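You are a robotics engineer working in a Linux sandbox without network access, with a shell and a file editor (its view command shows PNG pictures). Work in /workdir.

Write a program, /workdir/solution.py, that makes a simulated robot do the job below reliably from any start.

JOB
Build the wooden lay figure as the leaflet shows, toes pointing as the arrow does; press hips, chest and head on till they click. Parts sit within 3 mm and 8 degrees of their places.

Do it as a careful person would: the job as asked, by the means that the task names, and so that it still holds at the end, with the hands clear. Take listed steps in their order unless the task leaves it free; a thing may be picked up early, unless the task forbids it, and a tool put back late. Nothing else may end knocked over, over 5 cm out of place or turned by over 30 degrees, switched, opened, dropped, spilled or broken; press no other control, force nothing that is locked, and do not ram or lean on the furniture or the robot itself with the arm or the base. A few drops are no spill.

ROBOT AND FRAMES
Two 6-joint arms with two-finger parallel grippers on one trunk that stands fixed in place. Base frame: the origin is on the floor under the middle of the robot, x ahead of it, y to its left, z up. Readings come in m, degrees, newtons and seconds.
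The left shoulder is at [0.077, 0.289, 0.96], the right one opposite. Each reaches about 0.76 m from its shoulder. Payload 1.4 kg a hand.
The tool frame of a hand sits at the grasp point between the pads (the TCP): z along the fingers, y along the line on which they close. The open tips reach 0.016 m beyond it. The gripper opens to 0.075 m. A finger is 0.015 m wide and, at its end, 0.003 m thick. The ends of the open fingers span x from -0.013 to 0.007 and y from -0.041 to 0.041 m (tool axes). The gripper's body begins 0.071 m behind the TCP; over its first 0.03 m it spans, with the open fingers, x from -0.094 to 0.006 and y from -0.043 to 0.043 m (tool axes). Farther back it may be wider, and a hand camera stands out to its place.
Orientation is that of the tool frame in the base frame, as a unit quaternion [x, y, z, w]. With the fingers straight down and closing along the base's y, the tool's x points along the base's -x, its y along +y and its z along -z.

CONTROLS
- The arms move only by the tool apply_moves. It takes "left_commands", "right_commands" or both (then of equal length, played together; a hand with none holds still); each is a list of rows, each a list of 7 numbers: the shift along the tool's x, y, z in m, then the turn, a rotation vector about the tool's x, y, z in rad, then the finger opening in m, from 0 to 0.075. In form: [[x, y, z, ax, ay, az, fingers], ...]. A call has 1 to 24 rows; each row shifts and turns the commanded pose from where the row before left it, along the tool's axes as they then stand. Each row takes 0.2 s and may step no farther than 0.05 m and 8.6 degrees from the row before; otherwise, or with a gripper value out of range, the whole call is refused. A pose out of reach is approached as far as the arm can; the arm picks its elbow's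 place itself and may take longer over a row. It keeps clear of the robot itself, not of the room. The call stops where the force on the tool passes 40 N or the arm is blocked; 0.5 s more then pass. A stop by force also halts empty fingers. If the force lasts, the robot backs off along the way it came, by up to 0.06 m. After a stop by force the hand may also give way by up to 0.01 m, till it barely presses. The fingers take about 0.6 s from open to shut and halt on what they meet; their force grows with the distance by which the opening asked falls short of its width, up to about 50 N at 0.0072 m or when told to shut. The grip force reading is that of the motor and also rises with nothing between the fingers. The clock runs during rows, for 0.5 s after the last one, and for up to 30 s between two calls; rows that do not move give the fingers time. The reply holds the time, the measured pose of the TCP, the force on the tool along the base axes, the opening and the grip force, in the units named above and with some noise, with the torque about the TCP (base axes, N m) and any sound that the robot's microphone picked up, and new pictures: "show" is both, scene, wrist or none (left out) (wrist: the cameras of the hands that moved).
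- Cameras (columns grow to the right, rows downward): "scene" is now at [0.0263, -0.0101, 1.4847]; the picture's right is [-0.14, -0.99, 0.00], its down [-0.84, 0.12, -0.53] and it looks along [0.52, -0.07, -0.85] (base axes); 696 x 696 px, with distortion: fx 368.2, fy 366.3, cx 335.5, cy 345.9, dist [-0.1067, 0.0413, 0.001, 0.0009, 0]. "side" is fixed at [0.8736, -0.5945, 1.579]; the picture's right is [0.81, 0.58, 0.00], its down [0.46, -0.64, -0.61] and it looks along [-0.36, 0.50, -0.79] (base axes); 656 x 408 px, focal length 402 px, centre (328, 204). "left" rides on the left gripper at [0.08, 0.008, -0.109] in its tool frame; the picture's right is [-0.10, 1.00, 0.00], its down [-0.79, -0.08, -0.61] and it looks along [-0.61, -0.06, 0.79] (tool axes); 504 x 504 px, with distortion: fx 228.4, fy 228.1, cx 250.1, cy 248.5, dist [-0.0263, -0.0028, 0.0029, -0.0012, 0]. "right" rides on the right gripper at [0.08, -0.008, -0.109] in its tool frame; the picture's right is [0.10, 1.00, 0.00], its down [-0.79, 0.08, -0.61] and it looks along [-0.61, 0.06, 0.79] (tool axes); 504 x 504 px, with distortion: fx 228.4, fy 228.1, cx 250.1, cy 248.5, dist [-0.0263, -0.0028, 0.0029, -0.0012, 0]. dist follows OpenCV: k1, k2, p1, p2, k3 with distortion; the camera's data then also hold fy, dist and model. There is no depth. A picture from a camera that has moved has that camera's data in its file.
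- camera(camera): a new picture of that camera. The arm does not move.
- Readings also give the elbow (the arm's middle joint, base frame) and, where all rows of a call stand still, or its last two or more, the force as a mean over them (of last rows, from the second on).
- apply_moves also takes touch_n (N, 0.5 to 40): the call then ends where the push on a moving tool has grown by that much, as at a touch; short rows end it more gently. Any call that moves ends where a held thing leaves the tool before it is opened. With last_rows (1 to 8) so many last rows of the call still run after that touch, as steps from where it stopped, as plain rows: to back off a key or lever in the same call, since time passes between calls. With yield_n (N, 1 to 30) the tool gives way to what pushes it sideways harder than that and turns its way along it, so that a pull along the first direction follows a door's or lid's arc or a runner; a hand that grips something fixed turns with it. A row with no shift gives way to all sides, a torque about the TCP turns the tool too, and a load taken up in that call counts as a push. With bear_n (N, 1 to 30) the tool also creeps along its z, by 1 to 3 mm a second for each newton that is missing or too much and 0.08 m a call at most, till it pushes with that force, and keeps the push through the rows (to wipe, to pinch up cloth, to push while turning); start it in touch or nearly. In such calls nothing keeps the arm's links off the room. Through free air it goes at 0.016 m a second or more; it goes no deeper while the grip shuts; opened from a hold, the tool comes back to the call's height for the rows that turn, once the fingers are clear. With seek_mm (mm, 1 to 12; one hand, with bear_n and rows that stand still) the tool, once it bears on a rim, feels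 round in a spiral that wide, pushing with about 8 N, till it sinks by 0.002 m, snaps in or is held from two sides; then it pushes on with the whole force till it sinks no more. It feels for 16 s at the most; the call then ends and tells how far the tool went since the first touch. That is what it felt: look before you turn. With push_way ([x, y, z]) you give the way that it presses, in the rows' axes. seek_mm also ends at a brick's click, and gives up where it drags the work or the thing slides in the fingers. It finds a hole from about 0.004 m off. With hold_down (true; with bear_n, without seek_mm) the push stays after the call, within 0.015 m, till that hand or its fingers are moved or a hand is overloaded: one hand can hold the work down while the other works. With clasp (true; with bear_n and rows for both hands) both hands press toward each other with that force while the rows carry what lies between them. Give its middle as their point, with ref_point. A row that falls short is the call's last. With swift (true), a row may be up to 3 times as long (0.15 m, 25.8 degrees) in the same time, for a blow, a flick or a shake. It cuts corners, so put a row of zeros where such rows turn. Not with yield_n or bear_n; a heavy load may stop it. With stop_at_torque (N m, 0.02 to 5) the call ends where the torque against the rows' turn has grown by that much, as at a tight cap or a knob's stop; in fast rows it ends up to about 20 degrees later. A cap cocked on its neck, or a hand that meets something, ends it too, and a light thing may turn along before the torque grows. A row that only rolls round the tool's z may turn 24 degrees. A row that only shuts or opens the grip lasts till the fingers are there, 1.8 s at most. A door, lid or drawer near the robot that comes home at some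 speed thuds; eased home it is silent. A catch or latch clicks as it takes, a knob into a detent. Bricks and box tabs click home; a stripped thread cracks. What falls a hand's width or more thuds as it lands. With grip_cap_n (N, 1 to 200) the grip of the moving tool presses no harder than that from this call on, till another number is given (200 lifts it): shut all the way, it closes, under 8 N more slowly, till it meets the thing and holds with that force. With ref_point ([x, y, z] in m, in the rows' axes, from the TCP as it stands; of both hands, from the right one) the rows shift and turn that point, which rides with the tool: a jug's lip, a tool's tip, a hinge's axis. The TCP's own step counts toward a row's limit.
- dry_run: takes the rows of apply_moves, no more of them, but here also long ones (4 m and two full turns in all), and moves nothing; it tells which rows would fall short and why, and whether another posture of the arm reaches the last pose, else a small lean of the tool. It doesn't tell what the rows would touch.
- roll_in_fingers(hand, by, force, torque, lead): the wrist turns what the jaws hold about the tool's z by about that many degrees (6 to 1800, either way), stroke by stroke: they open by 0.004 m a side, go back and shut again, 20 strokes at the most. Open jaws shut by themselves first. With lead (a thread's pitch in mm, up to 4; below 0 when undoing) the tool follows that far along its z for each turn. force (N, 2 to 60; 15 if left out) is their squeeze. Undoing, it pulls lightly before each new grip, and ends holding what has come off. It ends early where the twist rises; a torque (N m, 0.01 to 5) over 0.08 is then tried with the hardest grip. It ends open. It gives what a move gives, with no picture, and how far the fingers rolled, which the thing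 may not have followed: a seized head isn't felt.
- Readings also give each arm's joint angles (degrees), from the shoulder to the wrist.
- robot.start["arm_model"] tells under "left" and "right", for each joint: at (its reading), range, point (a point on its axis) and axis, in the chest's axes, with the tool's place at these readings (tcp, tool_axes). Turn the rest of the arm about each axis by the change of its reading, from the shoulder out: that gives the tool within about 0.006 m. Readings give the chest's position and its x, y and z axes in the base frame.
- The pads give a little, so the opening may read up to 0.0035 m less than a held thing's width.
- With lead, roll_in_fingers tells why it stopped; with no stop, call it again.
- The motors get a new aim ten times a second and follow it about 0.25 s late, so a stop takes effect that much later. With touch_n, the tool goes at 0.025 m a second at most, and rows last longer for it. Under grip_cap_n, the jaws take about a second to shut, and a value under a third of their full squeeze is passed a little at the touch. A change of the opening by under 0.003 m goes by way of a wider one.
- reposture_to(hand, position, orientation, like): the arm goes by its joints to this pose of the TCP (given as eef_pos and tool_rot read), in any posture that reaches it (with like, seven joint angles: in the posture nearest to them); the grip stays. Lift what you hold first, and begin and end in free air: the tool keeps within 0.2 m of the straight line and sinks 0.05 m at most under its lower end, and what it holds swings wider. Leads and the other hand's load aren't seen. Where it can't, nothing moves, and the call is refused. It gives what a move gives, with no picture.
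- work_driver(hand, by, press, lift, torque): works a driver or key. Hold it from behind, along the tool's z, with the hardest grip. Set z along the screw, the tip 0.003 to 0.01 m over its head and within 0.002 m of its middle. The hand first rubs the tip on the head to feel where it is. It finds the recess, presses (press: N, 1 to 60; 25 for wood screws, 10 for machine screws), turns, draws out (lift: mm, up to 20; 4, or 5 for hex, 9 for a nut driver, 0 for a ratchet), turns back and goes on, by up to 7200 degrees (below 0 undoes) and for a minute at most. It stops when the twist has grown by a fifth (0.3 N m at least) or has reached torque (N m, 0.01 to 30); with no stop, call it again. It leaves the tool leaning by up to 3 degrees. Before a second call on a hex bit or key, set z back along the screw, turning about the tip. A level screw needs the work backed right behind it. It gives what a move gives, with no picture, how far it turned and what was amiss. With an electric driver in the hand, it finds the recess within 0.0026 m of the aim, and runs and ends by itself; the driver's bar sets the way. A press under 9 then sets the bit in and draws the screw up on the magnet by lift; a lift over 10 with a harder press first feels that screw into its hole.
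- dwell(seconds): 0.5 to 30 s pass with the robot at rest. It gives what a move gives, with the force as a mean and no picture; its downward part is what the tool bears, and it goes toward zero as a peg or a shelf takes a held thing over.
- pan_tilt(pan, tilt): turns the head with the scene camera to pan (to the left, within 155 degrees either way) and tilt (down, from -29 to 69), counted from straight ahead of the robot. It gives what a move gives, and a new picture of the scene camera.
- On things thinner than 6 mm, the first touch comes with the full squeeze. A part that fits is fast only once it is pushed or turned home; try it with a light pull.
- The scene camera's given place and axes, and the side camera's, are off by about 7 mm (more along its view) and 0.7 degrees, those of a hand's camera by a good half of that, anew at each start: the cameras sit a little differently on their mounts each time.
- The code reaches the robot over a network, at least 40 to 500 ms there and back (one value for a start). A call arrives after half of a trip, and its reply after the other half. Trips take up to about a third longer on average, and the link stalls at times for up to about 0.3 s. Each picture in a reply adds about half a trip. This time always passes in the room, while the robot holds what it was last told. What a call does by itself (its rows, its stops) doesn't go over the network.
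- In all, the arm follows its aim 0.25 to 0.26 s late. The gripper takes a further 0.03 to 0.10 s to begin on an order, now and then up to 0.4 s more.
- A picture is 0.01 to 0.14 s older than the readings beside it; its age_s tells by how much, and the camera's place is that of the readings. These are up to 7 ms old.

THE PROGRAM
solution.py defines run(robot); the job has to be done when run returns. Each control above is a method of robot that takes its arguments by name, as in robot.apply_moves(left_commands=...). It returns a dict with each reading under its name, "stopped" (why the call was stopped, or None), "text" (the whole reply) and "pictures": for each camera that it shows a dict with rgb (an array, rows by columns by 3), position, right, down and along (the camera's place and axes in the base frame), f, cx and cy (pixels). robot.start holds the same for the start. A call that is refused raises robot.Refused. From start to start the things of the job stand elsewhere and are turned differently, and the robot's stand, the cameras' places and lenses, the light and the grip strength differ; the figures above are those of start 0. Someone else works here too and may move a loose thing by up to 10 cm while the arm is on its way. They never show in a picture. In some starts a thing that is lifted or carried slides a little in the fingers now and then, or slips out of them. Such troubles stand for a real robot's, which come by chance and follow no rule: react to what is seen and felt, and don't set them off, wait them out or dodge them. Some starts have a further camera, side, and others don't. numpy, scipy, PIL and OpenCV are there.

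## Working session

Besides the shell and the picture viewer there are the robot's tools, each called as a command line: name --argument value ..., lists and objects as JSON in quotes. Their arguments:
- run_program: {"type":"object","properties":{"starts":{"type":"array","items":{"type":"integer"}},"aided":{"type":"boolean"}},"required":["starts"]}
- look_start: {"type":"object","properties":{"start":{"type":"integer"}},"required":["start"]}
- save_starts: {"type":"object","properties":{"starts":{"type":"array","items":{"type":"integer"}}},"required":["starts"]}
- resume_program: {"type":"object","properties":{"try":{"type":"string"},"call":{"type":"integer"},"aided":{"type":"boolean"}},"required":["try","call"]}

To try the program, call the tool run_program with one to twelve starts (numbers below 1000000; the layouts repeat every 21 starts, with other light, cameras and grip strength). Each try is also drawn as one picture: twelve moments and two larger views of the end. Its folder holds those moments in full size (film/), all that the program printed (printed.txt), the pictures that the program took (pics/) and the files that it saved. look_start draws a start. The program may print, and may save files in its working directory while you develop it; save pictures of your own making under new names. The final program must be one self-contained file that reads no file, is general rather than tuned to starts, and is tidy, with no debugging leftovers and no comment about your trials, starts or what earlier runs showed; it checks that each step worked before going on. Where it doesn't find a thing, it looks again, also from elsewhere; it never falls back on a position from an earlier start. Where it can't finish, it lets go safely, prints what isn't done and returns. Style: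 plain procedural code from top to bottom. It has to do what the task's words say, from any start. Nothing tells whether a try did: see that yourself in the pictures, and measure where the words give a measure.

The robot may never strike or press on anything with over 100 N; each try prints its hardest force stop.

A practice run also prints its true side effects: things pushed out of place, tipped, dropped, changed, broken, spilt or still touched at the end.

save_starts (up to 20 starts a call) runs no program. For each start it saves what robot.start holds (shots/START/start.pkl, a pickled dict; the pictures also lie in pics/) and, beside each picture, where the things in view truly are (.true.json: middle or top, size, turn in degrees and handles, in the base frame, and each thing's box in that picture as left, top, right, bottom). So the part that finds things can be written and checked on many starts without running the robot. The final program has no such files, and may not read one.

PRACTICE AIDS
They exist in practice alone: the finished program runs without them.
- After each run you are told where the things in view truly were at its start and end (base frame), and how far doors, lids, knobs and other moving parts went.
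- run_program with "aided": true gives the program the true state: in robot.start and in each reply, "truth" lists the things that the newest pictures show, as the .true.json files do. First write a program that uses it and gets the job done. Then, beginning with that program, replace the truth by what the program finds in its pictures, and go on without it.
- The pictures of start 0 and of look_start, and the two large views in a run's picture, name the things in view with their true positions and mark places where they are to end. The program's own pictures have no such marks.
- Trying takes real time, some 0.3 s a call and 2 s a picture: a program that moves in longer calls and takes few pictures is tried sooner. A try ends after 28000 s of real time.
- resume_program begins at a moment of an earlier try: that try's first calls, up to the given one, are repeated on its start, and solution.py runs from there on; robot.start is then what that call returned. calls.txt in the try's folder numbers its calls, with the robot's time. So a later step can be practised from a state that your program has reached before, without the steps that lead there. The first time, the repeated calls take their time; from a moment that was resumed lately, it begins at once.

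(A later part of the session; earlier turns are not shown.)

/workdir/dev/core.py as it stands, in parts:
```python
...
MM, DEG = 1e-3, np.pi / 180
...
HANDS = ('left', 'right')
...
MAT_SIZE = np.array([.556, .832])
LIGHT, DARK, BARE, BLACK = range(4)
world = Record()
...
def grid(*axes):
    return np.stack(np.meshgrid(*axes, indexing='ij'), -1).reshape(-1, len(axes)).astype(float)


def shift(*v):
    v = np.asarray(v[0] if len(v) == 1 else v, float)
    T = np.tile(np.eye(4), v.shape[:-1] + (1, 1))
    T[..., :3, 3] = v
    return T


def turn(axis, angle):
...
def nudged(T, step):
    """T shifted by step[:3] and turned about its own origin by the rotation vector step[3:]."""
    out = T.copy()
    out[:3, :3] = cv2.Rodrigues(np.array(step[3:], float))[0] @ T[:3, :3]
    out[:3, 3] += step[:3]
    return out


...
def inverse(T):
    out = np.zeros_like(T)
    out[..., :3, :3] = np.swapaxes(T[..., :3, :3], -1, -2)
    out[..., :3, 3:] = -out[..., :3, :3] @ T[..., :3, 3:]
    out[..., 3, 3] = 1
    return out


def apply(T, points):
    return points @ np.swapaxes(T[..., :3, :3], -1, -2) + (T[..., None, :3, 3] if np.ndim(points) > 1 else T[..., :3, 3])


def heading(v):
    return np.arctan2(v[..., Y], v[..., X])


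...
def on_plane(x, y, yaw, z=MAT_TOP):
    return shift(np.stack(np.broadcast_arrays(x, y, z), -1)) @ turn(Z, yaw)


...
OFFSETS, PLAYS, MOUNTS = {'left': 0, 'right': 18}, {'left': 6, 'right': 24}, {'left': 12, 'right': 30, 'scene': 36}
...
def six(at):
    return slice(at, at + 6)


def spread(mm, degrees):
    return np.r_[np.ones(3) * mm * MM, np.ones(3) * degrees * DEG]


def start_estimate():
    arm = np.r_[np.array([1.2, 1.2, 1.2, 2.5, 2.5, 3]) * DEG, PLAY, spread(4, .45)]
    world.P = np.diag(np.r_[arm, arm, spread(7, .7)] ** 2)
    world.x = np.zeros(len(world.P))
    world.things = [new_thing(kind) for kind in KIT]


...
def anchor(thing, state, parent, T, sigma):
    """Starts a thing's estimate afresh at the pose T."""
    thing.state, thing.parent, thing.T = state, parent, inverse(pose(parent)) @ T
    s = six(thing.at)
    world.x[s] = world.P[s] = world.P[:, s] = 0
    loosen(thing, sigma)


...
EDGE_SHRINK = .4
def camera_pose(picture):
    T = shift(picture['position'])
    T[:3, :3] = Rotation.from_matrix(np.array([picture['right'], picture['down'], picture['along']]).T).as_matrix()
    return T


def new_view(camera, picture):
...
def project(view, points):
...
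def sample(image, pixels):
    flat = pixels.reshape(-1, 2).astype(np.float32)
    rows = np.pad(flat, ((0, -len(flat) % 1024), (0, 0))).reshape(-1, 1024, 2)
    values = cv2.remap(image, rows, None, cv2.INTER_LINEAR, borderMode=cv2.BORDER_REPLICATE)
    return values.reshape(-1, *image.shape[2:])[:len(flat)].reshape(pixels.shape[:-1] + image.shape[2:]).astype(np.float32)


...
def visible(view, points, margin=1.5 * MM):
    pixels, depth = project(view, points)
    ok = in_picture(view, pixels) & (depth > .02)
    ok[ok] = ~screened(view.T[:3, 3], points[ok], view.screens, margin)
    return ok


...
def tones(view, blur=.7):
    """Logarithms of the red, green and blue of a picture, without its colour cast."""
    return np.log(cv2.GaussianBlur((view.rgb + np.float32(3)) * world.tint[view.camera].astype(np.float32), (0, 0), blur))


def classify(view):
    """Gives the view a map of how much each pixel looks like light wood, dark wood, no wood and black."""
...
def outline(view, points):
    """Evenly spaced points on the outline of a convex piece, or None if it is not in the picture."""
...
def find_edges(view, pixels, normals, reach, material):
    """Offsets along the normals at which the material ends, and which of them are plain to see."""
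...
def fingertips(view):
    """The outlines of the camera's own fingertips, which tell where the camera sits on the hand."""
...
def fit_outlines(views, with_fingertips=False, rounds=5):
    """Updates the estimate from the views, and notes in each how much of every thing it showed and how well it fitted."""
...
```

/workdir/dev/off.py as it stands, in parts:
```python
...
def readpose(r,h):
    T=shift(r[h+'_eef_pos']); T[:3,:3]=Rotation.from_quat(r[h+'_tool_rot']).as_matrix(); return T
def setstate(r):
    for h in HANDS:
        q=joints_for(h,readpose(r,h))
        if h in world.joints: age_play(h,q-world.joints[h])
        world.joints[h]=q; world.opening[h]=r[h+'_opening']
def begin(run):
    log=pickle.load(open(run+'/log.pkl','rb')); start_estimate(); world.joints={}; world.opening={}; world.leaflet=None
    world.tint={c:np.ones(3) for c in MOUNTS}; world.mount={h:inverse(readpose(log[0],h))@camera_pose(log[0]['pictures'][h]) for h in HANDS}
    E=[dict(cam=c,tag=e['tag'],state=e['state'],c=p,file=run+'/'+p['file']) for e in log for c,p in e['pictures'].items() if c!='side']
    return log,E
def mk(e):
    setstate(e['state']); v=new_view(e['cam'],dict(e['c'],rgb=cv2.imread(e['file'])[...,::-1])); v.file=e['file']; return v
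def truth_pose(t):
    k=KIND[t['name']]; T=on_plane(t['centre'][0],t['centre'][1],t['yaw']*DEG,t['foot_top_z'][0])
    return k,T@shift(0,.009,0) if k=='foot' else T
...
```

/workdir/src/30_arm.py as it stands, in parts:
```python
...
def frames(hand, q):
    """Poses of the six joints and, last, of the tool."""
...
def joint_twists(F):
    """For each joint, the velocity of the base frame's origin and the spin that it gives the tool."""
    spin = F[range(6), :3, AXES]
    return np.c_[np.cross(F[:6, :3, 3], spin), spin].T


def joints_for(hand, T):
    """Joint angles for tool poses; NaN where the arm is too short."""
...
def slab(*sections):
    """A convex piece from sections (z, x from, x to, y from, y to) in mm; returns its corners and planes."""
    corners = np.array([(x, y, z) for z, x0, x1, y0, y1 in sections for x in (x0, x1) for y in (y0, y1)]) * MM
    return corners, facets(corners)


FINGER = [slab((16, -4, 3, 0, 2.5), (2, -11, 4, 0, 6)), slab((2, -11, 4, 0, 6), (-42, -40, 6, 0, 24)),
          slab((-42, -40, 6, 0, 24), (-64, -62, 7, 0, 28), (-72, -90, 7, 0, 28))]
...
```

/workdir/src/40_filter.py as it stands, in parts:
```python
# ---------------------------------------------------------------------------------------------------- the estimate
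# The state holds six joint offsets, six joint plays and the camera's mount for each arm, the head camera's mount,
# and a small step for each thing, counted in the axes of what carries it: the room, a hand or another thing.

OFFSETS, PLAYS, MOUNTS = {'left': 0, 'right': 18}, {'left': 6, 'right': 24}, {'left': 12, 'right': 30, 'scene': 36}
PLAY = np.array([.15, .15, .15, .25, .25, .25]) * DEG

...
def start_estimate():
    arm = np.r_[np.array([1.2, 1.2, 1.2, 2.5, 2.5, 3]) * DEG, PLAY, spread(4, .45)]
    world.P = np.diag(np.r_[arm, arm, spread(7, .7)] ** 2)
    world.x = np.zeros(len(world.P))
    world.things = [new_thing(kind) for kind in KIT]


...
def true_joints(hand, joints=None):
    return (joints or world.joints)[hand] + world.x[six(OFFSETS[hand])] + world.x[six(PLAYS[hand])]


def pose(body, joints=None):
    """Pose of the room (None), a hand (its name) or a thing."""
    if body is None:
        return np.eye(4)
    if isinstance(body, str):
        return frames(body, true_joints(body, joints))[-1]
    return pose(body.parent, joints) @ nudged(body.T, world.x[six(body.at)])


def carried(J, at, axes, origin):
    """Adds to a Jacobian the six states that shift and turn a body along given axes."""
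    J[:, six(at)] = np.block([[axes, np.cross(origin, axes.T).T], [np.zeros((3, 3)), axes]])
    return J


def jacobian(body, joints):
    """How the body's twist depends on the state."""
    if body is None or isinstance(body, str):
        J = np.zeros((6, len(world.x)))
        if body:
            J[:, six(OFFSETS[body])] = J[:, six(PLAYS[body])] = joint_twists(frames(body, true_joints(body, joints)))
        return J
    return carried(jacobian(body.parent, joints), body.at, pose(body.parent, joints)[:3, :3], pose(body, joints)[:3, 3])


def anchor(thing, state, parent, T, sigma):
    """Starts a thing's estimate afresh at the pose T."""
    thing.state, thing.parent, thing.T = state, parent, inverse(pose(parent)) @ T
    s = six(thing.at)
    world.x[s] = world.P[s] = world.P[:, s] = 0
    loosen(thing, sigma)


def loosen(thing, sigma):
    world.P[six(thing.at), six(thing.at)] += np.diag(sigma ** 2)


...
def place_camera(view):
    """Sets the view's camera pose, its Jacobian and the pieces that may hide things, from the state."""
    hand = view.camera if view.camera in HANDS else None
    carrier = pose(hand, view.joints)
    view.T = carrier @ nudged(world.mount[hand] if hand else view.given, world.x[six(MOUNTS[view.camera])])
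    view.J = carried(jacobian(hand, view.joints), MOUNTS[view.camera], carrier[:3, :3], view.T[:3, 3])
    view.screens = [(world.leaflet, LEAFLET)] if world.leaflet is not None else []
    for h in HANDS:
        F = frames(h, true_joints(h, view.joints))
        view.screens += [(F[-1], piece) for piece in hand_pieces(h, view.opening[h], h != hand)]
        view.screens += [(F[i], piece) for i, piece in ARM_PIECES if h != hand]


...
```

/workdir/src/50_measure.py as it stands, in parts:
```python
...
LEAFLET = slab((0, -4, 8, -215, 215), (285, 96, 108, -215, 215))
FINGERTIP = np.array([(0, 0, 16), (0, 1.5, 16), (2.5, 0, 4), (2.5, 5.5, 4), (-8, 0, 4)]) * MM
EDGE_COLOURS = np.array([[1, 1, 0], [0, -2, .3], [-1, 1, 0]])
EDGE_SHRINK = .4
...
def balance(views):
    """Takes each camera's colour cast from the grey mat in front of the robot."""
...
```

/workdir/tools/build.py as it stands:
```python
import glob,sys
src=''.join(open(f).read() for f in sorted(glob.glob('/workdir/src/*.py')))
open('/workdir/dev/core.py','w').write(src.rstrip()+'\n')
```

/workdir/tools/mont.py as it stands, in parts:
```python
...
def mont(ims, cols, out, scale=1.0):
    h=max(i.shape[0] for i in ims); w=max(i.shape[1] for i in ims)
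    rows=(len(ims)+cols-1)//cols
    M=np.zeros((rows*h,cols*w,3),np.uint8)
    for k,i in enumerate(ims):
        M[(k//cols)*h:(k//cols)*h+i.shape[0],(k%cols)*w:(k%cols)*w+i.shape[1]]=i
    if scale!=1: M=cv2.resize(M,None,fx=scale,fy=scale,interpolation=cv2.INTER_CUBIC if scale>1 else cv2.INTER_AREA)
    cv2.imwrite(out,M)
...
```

View /workdir/view/a.png

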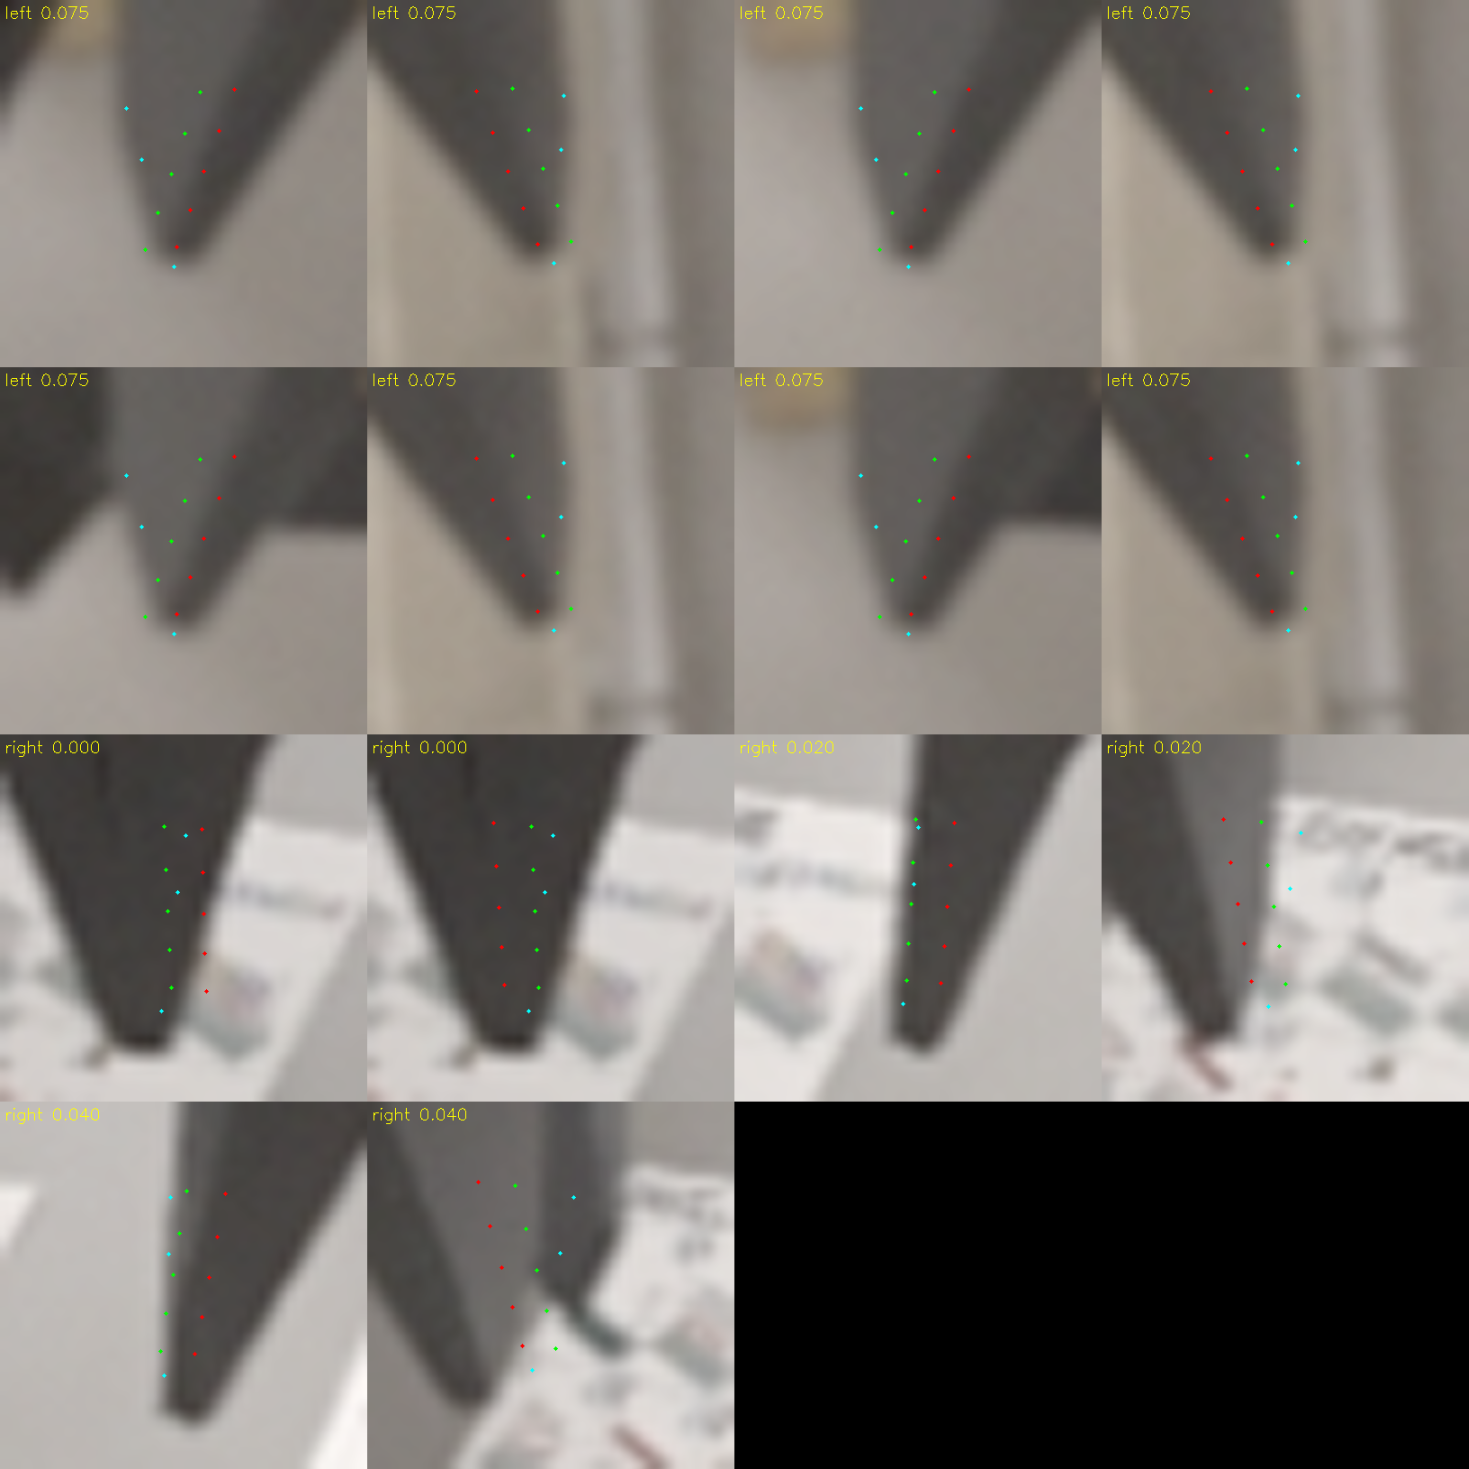

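```bash
cd /workdir; cat > dev/t3.py <<'E'
from off import *
from scipy.optimize import least_squares
def tip(p): return np.array([(p[0],0,16),(p[0],p[1],16),(p[2],0,16),(p[3],0,4),(p[3],p[4],4),(p[5],0,12),(p[6],0,4)])*MM
p0=np.array([1.5,2.2,-2.5,3.5,5.5,-8,-11.])
def load(i):
    s=pickle.load(open(f'shots/{i}/start.pkl','rb')); start_estimate(); world.joints={}; world.opening={}; world.leaflet=None
    world.tint={c:np.ones(3) for c in MOUNTS}; world.mount={h:inverse(readpose(s,h))@camera_pose(s['pictures'][h]) for h in HANDS}; setstate(s); return s
for it in range(3):
    core.FINGERTIP=tip(p0); D=[]; ims=[]
    for i in range(20):
        s=load(i)
        for h in HANDS:
            v=classify(new_view(h,s['pictures'][h])); fit_outlines([v],True,6); pts=[]
            for f in fingertips(v):
                o,pl=find_edges(v,f.pixels,f.normals,2,BLACK); pts.append((f.pixels+f.normals*(o-EDGE_SHRINK)[:,None])[pl])
            m=world.x[six(MOUNTS[h])].copy()
            if it==2: print(i,h,m*[1e3,1e3,1e3,57,57,57],[len(p) for p in pts],world.mount[h][:3,3]*1e3)
            if min(len(p) for p in pts)>6: D.append((v,h,world.mount[h],pts,m))
            if it==2:
                for f in fingertips(v)[:1]:
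                    k=5;r=22;x0,y0=(f.pixels.mean(0)-r).astype(int)
                    im=cv2.resize(v.rgb[y0:y0+2*r,x0:x0+2*r,::-1],None,fx=k,fy=k,interpolation=cv2.INTER_CUBIC)
                    for p in (f.pixels-[x0,y0]+.5)*k: cv2.circle(im,(int(p[0]),int(p[1])),1,(0,255,0),-1)
                    ims.append(im)
    sig=spread(4,.45)
    def res(x):
        out=[]; P=tip(x[:7])
        for k,(v,h,M,pts,_) in enumerate(D):
            m=x[7+6*k:13+6*k]; v.T=nudged(M,m*sig); out.append(m)
            for s,q in zip((-1,1),pts):
                o=outline(v,P*[1,s,1]+[0,s*v.opening[h]/2,0]); out.append(((q@o.lines[:,:2].T+o.lines[:,2]).max(1)+EDGE_SHRINK)/.3)
        out.append((x[:7]-p0)/3)
        return np.concatenate(out)
    if it<2:
        x=np.r_[p0,np.concatenate([d[4]/sig for d in D])]; n=len(res(x)); S=np.zeros((n,len(x)),bool); S[:,:7]=1; r=0
        for k,d in enumerate(D): m=6+sum(len(p) for p in d[3]); S[r:r+m,7+6*k:13+6*k]=1; r+=m
        r=least_squares(res,x,jac_sparsity=S,loss='soft_l1',max_nfev=25,diff_step=1e-4); p0=r.x[:7]; m=r.x[7:].reshape(-1,6)*sig*[1e3,1e3,1e3,57,57,57]
        print(len(D),p0,np.median(abs(r.fun)),m.mean(0),m.std(0))
mont(ims,8,'view/a.png')
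E
python dev/t3.py
```

```text
39 [  5.65   3.09  -5.2    5.89   5.05  -9.09 -16.24] 0.26347901601162005 [ 0.16 -0.35 -0.17 -0.06 -0.01  0.04] [3.23 2.52 4.56 0.15 0.08 0.47]
39 [  5.62   3.05  -5.35   5.96   4.92  -9.26 -16.51] 0.2967451731529706 [ 0.13 -0.4  -0.14 -0.07 -0.03  0.03] [3.27 2.78 4.55 0.22 0.15 0.28]
0 left [ 7.12  1.59 -0.22 -0.08  0.22  0.03] [20, 20] [  79.45    7.33 -109.39]
0 right [-1.57 -7.86  0.91 -0.02 -0.1   0.56] [17, 21] [  80.39   -8.3  -108.8 ]
1 left [-0.96 -0.14  1.5  -0.07 -0.01  0.05] [20, 21] [  79.79    8.29 -109.41]
1 right [  1.42  -7.62 -10.48   0.13  -0.2   -0.02] [15, 19] [  79.76   -8.44 -109.  ]
2 left [-1.97  0.61 -1.91 -0.05 -0.08  0.01] [21, 20] [  79.65    7.91 -109.21]
2 right [ 5.96 -1.29 -7.24 -0.15 -0.01  0.17] [14, 20] [  79.89   -7.88 -108.92]
3 left [ 2.4  -1.74  1.68 -0.06  0.12  0.29] [21, 22] [  79.64    8.17 -109.21]
3 right [ 4.74  0.38 -6.63 -0.01 -0.02 -0.03] [18, 19] [  79.93   -7.92 -108.92]
4 left [-0.25 -2.6   6.4  -0.07  0.1   0.23] [22, 22] [  80.62    8.   -109.46]
4 right [ 0.52  1.74  1.57 -0.02  0.06  0.05] [15, 22] [  80.1    -7.7  -108.53]
5 left [ 3.    2.88 -1.21 -0.11  0.09 -0.04] [20, 20] [  80.22    7.25 -109.39]
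5 right [-7.04  0.41  3.09 -0.12 -0.12  0.14] [22, 22] [  80.7    -7.41 -108.78]
6 left [-1.37  1.55  6.04 -0.05 -0.02 -0.14] [21, 22] [  79.87    8.83 -109.4 ]
6 right [-1.15 -1.05 -0.28 -0.05 -0.02  0.24] [21, 21] [  79.44   -7.81 -108.85]
7 left [-2.08  0.57 -2.07 -0.02 -0.12 -0.02] [17, 20] [  80.88    8.2  -109.55]
7 right [ 0.03 -1.67 -2.83  0.12 -0.08 -0.01] [21, 21] [  80.12   -7.35 -108.69]
8 left [ 3.29  0.12 -8.19 -0.18 -0.05  0.26] [19, 20] [  80.87    7.92 -109.22]
8 right [ 1.92  0.14  1.82 -0.1   0.07  0.21] [21, 22] [  79.94   -7.66 -108.91]
9 left [ 4.21  3.35 -6.01 -0.11  0.   -0.15] [20, 20] [  80.64    8.62 -109.19]
9 right [ 5.1   3.52 -6.08 -0.09  0.   -0.11] [9, 19] [  80.18   -7.64 -108.75]
10 left [ 2.23  2.29  1.59  0.04  0.08 -0.26] [21, 21] [  80.35    6.74 -109.27]
10 right [-4.07  1.73 -2.43 -0.09 -0.12  0.03] [21, 21] [  80.54   -7.66 -108.81]
11 left [-2.89 -3.57  2.01  0.08 -0.05  0.15] [21, 22] [  79.06    7.56 -109.65]
11 right [ 2.2  -3.24 -2.61 -0.12 -0.01  0.36] [21, 21] [  80.08   -8.25 -108.81]
12 left [-4.49  2.52  9.87 -0.17  0.1   0.02] [23, 23] [  79.98    8.8  -109.29]
12 right [-3.1  -0.26  5.52 -0.03 -0.01  0.16] [22, 22] [  79.89   -7.63 -108.47]
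13 left [-0.37  0.22  1.39 -0.    0.02 -0.07] [20, 21] [  79.44    8.01 -109.46]
13 right [-1.99 -3.34  6.29  0.1   0.04  0.22] [16, 21] [  80.16   -8.13 -108.5 ]
14 left [-2.38 -0.01  0.99  0.05 -0.01 -0.11] [20, 20] [  80.83    7.16 -109.61]
14 right [-7.05 -1.87  6.65  0.08 -0.06  0.18] [23, 22] [  80.25   -7.69 -108.73]
15 left [-1.43 -1.14 -1.3   0.18 -0.05 -0.32] [20, 20] [  81.03    7.95 -109.12]
15 right [-1.09  2.32  1.42  0.    0.03 -0.17] [21, 21] [  80.12   -7.54 -108.9 ]
16 left [ 4.23 -0.97 -1.94 -0.16  0.09  0.24] [13, 20] [  79.22    7.98 -109.65]
16 right [ 3.74  4.05  3.68 -0.17  0.15  0.  ] [21, 0] [  79.82   -8.14 -108.8 ]
17 left [-2.15  0.43  0.94  0.04 -0.07 -0.09] [21, 19] [  80.84    7.79 -109.12]
17 right [-0.01  0.85 -0.14  0.14 -0.02 -0.23] [21, 21] [  80.14   -7.35 -108.63]
18 left [-0.08  2.01 -2.15 -0.12 -0.04  0.05] [20, 20] [  79.39    8.33 -109.33]
18 right [-0.03 -1.3   2.93  0.21 -0.01 -0.29] [6, 22] [  79.9    -7.73 -108.79]
19 left [ 2.43  3.22 -5.29 -0.07 -0.08 -0.11] [20, 20] [  79.72    7.69 -109.25]
19 right [-1.11 -3.45  3.21  0.1   0.02  0.01] [21, 20] [  80.14   -8.09 -109.09]
```

View /workdir/view/a.png

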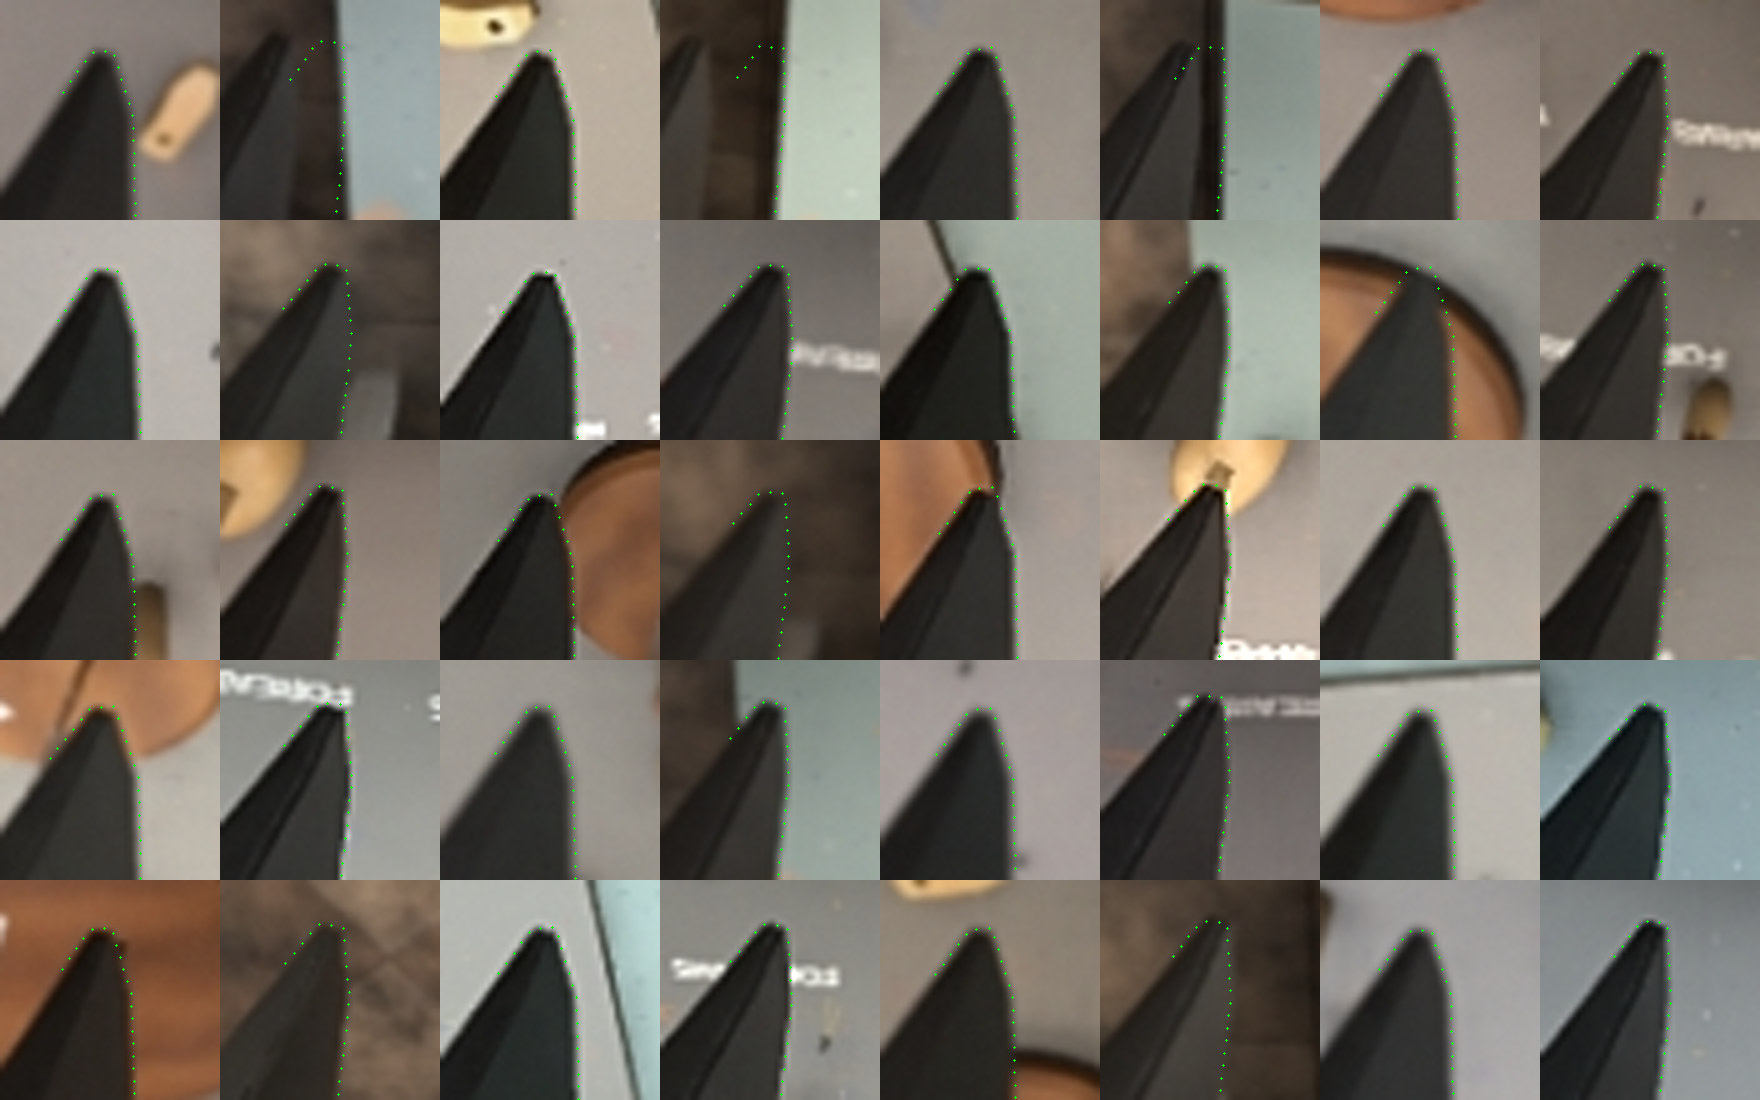

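```bash
cd /workdir; python - <<'E'
s=open('src/50_measure.py').read()
a=s.index('FINGERTIP = '); b=s.index('EDGE_COLOURS')
s=s[:a]+"FINGERTIP = np.array([(5.6, 0, 16), (5.6, 3, 16), (-5.3, 0, 16), (6, 0, 4), (6, 4.9, 4), (-9.3, 0, 12), (-16.5, 0, 4)]) * MM\n"+s[b:]
open('src/50_measure.py','w').write(s)
s=open('src/30_arm.py').read()
s=s.replace("slab((16, -4, 3, 0, 2.5), (2, -11, 4, 0, 6)), slab((2, -11, 4, 0, 6), (-42, -40, 6, 0, 24))","slab((16, -5.5, 5.5, 0, 3), (2, -17, 6, 0, 5.5)), slab((2, -17, 6, 0, 5.5), (-42, -40, 6, 0, 24))")
open('src/30_arm.py','w').write(s)
E
python tools/build.py; cat > dev/t4.py <<'E'
from off import *
import off
for F in (False,True):
    log,E=begin('runs/004_start0')
    for k,T in [truth_pose(t) for t in log[0]['truth']]+[('hips',on_plane(.4422,-.1827,89.6*DEG)),('head',on_plane(.5386,-.4206,0)),('chest',on_plane(.541,-.4947,15.5*DEG))]:
        t=[t for t in world.things if t.kind==k and t.state=='lost'][0]; anchor(t,'loose',None,T,spread([.4,.4,.1],[.1,.1,.5]))
    import lib0
    for h in HANDS: s=six(OFFSETS[h]); world.x[s]=lib0.OFF[h]; world.P[s,s]=np.eye(6)*(.4*DEG)**2
    E=[e for e in E if e['tag']=='cal']; balance([mk(e) for e in E[::3]]); V=[]; PL={h:[] for h in HANDS}
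    for e in E:
        v=classify(mk(e)); fit_outlines([v],F); V.append(v); PL[v.camera].append(world.x[six(PLAYS[v.camera])]/DEG)
    for h in HANDS: print(F,h,world.x[six(OFFSETS[h])]/DEG,world.x[six(MOUNTS[h])]*[1e3,1e3,1e3,57,57,57],np.sqrt(np.diag(world.P)[six(MOUNTS[h])])*1e3,'play',np.mean(PL[h],0),np.std(PL[h],0))
    print(np.array([world.x[six(t.at)][:2]*1e3 for t in world.things]).T)
E
python dev/t4.py
```

```text
False left [ 0.12  1.66 -1.28  2.14 -0.08  3.47] [ 2.4   0.73 -1.67 -0.35  0.65 -0.08] [0.37 0.72 0.75 1.51 1.46 5.21] play [ 0.07  0.02  0.02 -0.03 -0.01 -0.02] [0.15 0.13 0.12 0.12 0.14 0.16]
False right [ 0.43 -1.09  1.81 -2.6   0.36  1.15] [-5.56 -3.38  3.79  0.16  0.21  0.23] [0.45 0.7  0.77 1.64 1.61 5.22] play [-0.07 -0.08  0.07  0.01  0.04 -0.06] [0.24 0.17 0.16 0.11 0.16 0.19]
[[ 0.35  0.2   0.24  0.38  0.47 -0.02 -0.23  0.09 -0.21 -0.01 -0.21 -0.31 -0.   -0.08  0.24  0.21  0.15  0.42 -0.19]
 [ 0.06  0.16 -0.17  0.06  0.24  0.43 -0.04  0.38  0.01  0.46 -0.13  0.6   0.03  0.32 -0.01  0.22  0.46 -0.51  0.1 ]]
True left [ 0.03  1.77 -1.87  2.27 -0.17  3.35] [ 5.14  0.81 -1.51 -0.33  1.12 -0.11] [0.13 0.26 0.18 1.13 1.06 1.59] play [ 0.03 -0.    0.   -0.03  0.2  -0.13] [0.15 0.13 0.14 0.12 0.34 0.25]
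True right [ 0.59 -1.52  1.43 -1.49  0.28  1.28] [-6.96 -3.78  9.63  0.25 -0.28  0.25] [0.13 0.23 0.16 1.21 1.19 1.47] play [-0.01 -0.07  0.04  0.01 -0.12  0.01] [0.4  0.25 0.13 0.29 0.29 0.38]
[[ 0.34  0.17  0.22  0.39  0.46 -0.06 -0.29  0.05 -0.25 -0.02 -0.27 -0.32  0.   -0.1   0.26  0.15  0.2   0.39 -0.14]
 [ 0.    0.21 -0.19  0.41  0.59  0.33 -0.17  0.34  0.    0.6   0.09  0.77  0.15  0.39 -0.1   0.15  0.75 -0.55  0.28]]
```

```bash
cd /workdir; python - <<'E'
s=open('src/40_filter.py').read()
s=s.replace("""# The state holds six joint offsets, six joint plays and the camera's mount for each arm, the head camera's mount,
# and a small step for each thing, counted in the axes of what carries it: the room, a hand or another thing.

OFFSETS, PLAYS, MOUNTS = {'left': 0, 'right': 18}, {'left': 6, 'right': 24}, {'left': 12, 'right': 30, 'scene': 36}
""","""# The state holds each arm's joint offsets, joint plays and tool error, each camera's mount, and a small step
# for each thing, counted in the axes of what carries it: the room, a hand or another thing.

OFFSETS, PLAYS, TOOLS = {'left': 0, 'right': 24}, {'left': 6, 'right': 30}, {'left': 12, 'right': 36}
MOUNTS = {'left': 18, 'right': 42, 'scene': 48}
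""")
s=s.replace("PLAY, spread(4, .45)]","PLAY, spread(3, .3), spread(3.5, .5)]")
s=s.replace('''def pose(body, joints=None):''','''def tool_error(hand):
    return nudged(np.eye(4), world.x[six(TOOLS[hand])])


def true_frames(hand, q):
    F = frames(hand, q)
    F[..., -1, :, :] = F[..., -1, :, :] @ tool_error(hand)
    return F


def solve(hand, T):
    """True joint angles that bring the true tool to these poses."""
    return joints_for(hand, T @ inverse(tool_error(hand)))


def pose(body, joints=None):''')
s=s.replace("        return frames(body, true_joints(body, joints))[-1]","        return true_frames(body, true_joints(body, joints))[-1]")
s=s.replace("""            J[:, six(OFFSETS[body])] = J[:, six(PLAYS[body])] = joint_twists(frames(body, true_joints(body, joints)))
""","""            F = frames(body, true_joints(body, joints))
            J[:, six(OFFSETS[body])] = J[:, six(PLAYS[body])] = joint_twists(F)
            carried(J, TOOLS[body], F[-1, :3, :3], F[-1, :3, 3])
""")
s=s.replace("        F = frames(h, true_joints(h, view.joints))","        F = true_frames(h, true_joints(h, view.joints))")
s=s.replace('''def anchor(thing, state, parent, T, sigma):''','''def anchor(thing, state, parent, T, sigma, pivot=None):''')
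s=s.replace('''    loosen(thing, sigma)


def loosen(thing, sigma):
    world.P[six(thing.at), six(thing.at)] += np.diag(sigma ** 2)
''','''    loosen(thing, sigma, pivot)


def loosen(thing, sigma, pivot=None):
    """The thing may have shifted, and turned about a pivot, in the frame of what carries it."""
    A = np.eye(6)
    if pivot is not None:
        A[:3, 3:] = np.cross(pivot - thing.T[:3, 3], np.eye(3)).T
    world.P[six(thing.at), six(thing.at)] += A * sigma ** 2 @ A.T
''')
open('src/40_filter.py','w').write(s)
E
cat > src/55_mat.py <<'E'

# ---------------------------------------------------------------------------------------------------- the mat

def top_view(views, images, frame, xs, ys):
    """The mean of the images, laid out on a level grid; NaN where no view shows it."""
    points = apply(frame, grid(xs, ys, [0]))
    total, count = np.zeros((2, len(points)))
    for view, image in zip(views, images):
        shown = visible(view, points, .006)
        total += shown * sample(image, project(view, points)[0])
        count += shown
    return (total / np.where(count, count, np.nan)).reshape(len(xs), len(ys))


def find_mat(views, guess, yaws, span, cell):
    """Finds the grey mat by its edges against the greener table. Returns its pose and how plain the edges were."""
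    greens = [np.subtract(*cv2.split(tones(v))[1::-1]) for v in views]
    (a, b), n, best = np.round(MAT_SIZE / 2 / cell).astype(int), int(span / cell), (-np.inf, guess)
    xs, ys = np.arange(-a - n - 2, a + n + 3) * cell, np.arange(-b - n - 2, b + n + 3) * cell
    for yaw in yaws:
        frame = guess @ turn(Z, yaw)
        green = top_view(views, greens, frame, xs, ys)
        along_x, along_y = (np.nan_to_num(np.clip(np.roll(green, -1, k) + np.roll(green, -2, k) - np.roll(green, 1, k)
                                                  - np.roll(green, 2, k), -.25, .25)) for k in (X, Y))
        ends, sides = cv2.blur(along_x, (2 * b + 1, 1)), cv2.blur(along_y, (1, 2 * a + 1))
        score = np.roll(sides, -b, Y) - np.roll(sides, b, Y) + np.roll(ends, -a, X)
        score = score[a + 2:-a - 2, b + 2:-b - 2]
        i, j = np.unravel_index(score.argmax(), score.shape)
        best = max(best, (score.max(), frame @ shift((i - n) * cell, (j - n) * cell, 0)), key=lambda b: b[0])
    return best[::-1]
E
python tools/build.py; python dev/t4.py; cat > dev/t5.py <<'E'
from off import *
def load(i):
    s=pickle.load(open(f'shots/{i}/start.pkl','rb')); start_estimate(); world.joints={}; world.opening={}; world.leaflet=None
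    world.tint={c:np.ones(3) for c in MOUNTS}; world.mount={h:inverse(readpose(s,h))@camera_pose(s['pictures'][h]) for h in HANDS}; setstate(s); return s
if __name__=='__main__':
  ims=[]; M={}
  for i in range(20):
    s=load(i); v=new_view('scene',s['pictures']['scene']); t=time.time()
    T,sc=find_mat([v],on_plane(.6,0,0),np.arange(-70,71,3)*DEG,.35,.01)
    T,sc2=find_mat([v],T,np.arange(-2,2.1,.33)*DEG,.02,.003); M[i]=T
    print(i,T[:2,3],round(heading(T[:3,0])/DEG,1),round(sc,2),round(sc2,2),round(time.time()-t,1))
    xs,ys=np.arange(.45,-.35,-.002),np.arange(.7,-.6,-.002); P=apply(T,grid(xs,ys,[0])); im=sample(v.rgb,project(v,P)[0]); im[~visible(v,P)]=np.nan
    ims.append(im.reshape(len(xs),len(ys),3)[...,::-1])
  pickle.dump(M,open('dev/mats.pkl','wb'))
  med=np.nan_to_num(np.nanmedian(ims,0)).astype(np.uint8); cv2.imwrite('view/b.png',cv2.resize(med,None,fx=2.5,fy=2.5,interpolation=cv2.INTER_CUBIC))
  ims=[np.nan_to_num(i).astype(np.uint8) for i in ims]
  for m in ims: cv2.rectangle(m,(int((.7-.416)/.002),int((.45-.278)/.002)),(int((.7+.416)/.002),int((.45+.278)/.002)),(0,255,255),1)
  mont(ims,4,'view/a.png',.7)
E
python dev/t5.py 2>&1 | grep -v Warn
```

```text
False left [ 0.12  1.67 -1.3   2.15 -0.08  3.48] [ 1.58  0.48 -0.85 -0.28  0.48 -0.08] [2.31 2.34 2.33 4.6  4.58 6.14] play [ 0.07  0.02  0.02 -0.03  0.   -0.03] [0.15 0.13 0.12 0.12 0.14 0.16]
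False right [ 0.43 -1.1   1.83 -2.62  0.35  1.12] [-3.32 -1.96  2.14  0.13  0.15  0.2 ] [2.31 2.33 2.33 4.63 4.62 6.15] play [-0.07 -0.09  0.07  0.02  0.03 -0.07] [0.24 0.17 0.16 0.11 0.16 0.19]
[[ 0.34  0.19  0.25  0.38  0.47 -0.02 -0.24  0.07 -0.22  0.   -0.21 -0.31  0.02 -0.08  0.25  0.22  0.15  0.41 -0.19]
 [ 0.07  0.16 -0.17  0.05  0.25  0.42 -0.05  0.43  0.01  0.45 -0.11  0.59  0.04  0.33 -0.03  0.22  0.45 -0.49  0.1 ]]
True left [ 0.11  1.66 -1.3   2.14 -0.08  3.46] [ 6.43  1.03 -0.82 -0.26  0.56 -0.07] [0.5  0.65 0.4  3.5  4.15 2.43] play [ 0.07  0.01  0.02 -0.03  0.02 -0.03] [0.14 0.13 0.12 0.11 0.14 0.16]
True right [ 0.44 -1.12  1.76 -2.52  0.34  1.1 ] [-8.09 -3.61  9.15  0.33  0.27  0.25] [0.44 0.58 0.33 3.49 3.96 2.31] play [-0.07 -0.1   0.07  0.04  0.03 -0.08] [0.25 0.18 0.15 0.13 0.16 0.19]
[[ 0.35  0.2   0.25  0.38  0.47 -0.02 -0.23  0.09 -0.22 -0.02 -0.24 -0.29  0.02 -0.09  0.24  0.21  0.17  0.42 -0.21]
 [ 0.05  0.15 -0.17  0.07  0.27  0.44 -0.05  0.4  -0.01  0.47 -0.1   0.59  0.04  0.33 -0.02  0.22  0.47 -0.5   0.12]]
0 [ 0.64 -0.09] 3.7 0.34 0.25 1.2
1 [ 0.61 -0.02] -0.7 0.51 0.33 1.2
2 [ 0.62 -0.03] 0.3 0.33 0.23 1.2
3 [0.58 0.28] -72.0 0.13 0.07 1.2
4 [0.62 0.02] 0.0 0.49 0.28 1.2
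5 [0.56 0.03] -1.3 0.25 0.18 1.0
6 [ 0.61 -0.14] -0.0 0.55 0.37 1.0
7 [0.56 0.29] -68.0 0.14 0.09 1.4
8 [0.65 0.07] -69.7 0.15 0.06 1.4
9 [0.55 0.02] -0.4 0.35 0.25 0.9
10 [0.59 0.06] -71.0 0.15 0.07 0.9
11 [0.61 0.13] -71.0 0.16 0.08 0.9
12 [0.56 0.26] -69.7 0.12 0.06 0.9
13 [ 0.64 -0.02] -0.0 0.36 0.23 1.0
14 [ 0.56 -0.02] 1.3 0.32 0.2 0.9
15 [ 0.66 -0.01] 0.0 0.24 0.17 0.8
16 [0.56 0.08] 46.3 0.32 0.2 0.8
17 [ 0.64 -0.12] 0.3 0.27 0.18 0.9
18 [0.58 0.03] 1.7 0.38 0.26 0.9
19 [0.54 0.34] -24.0 0.14 0.08 1.2
```

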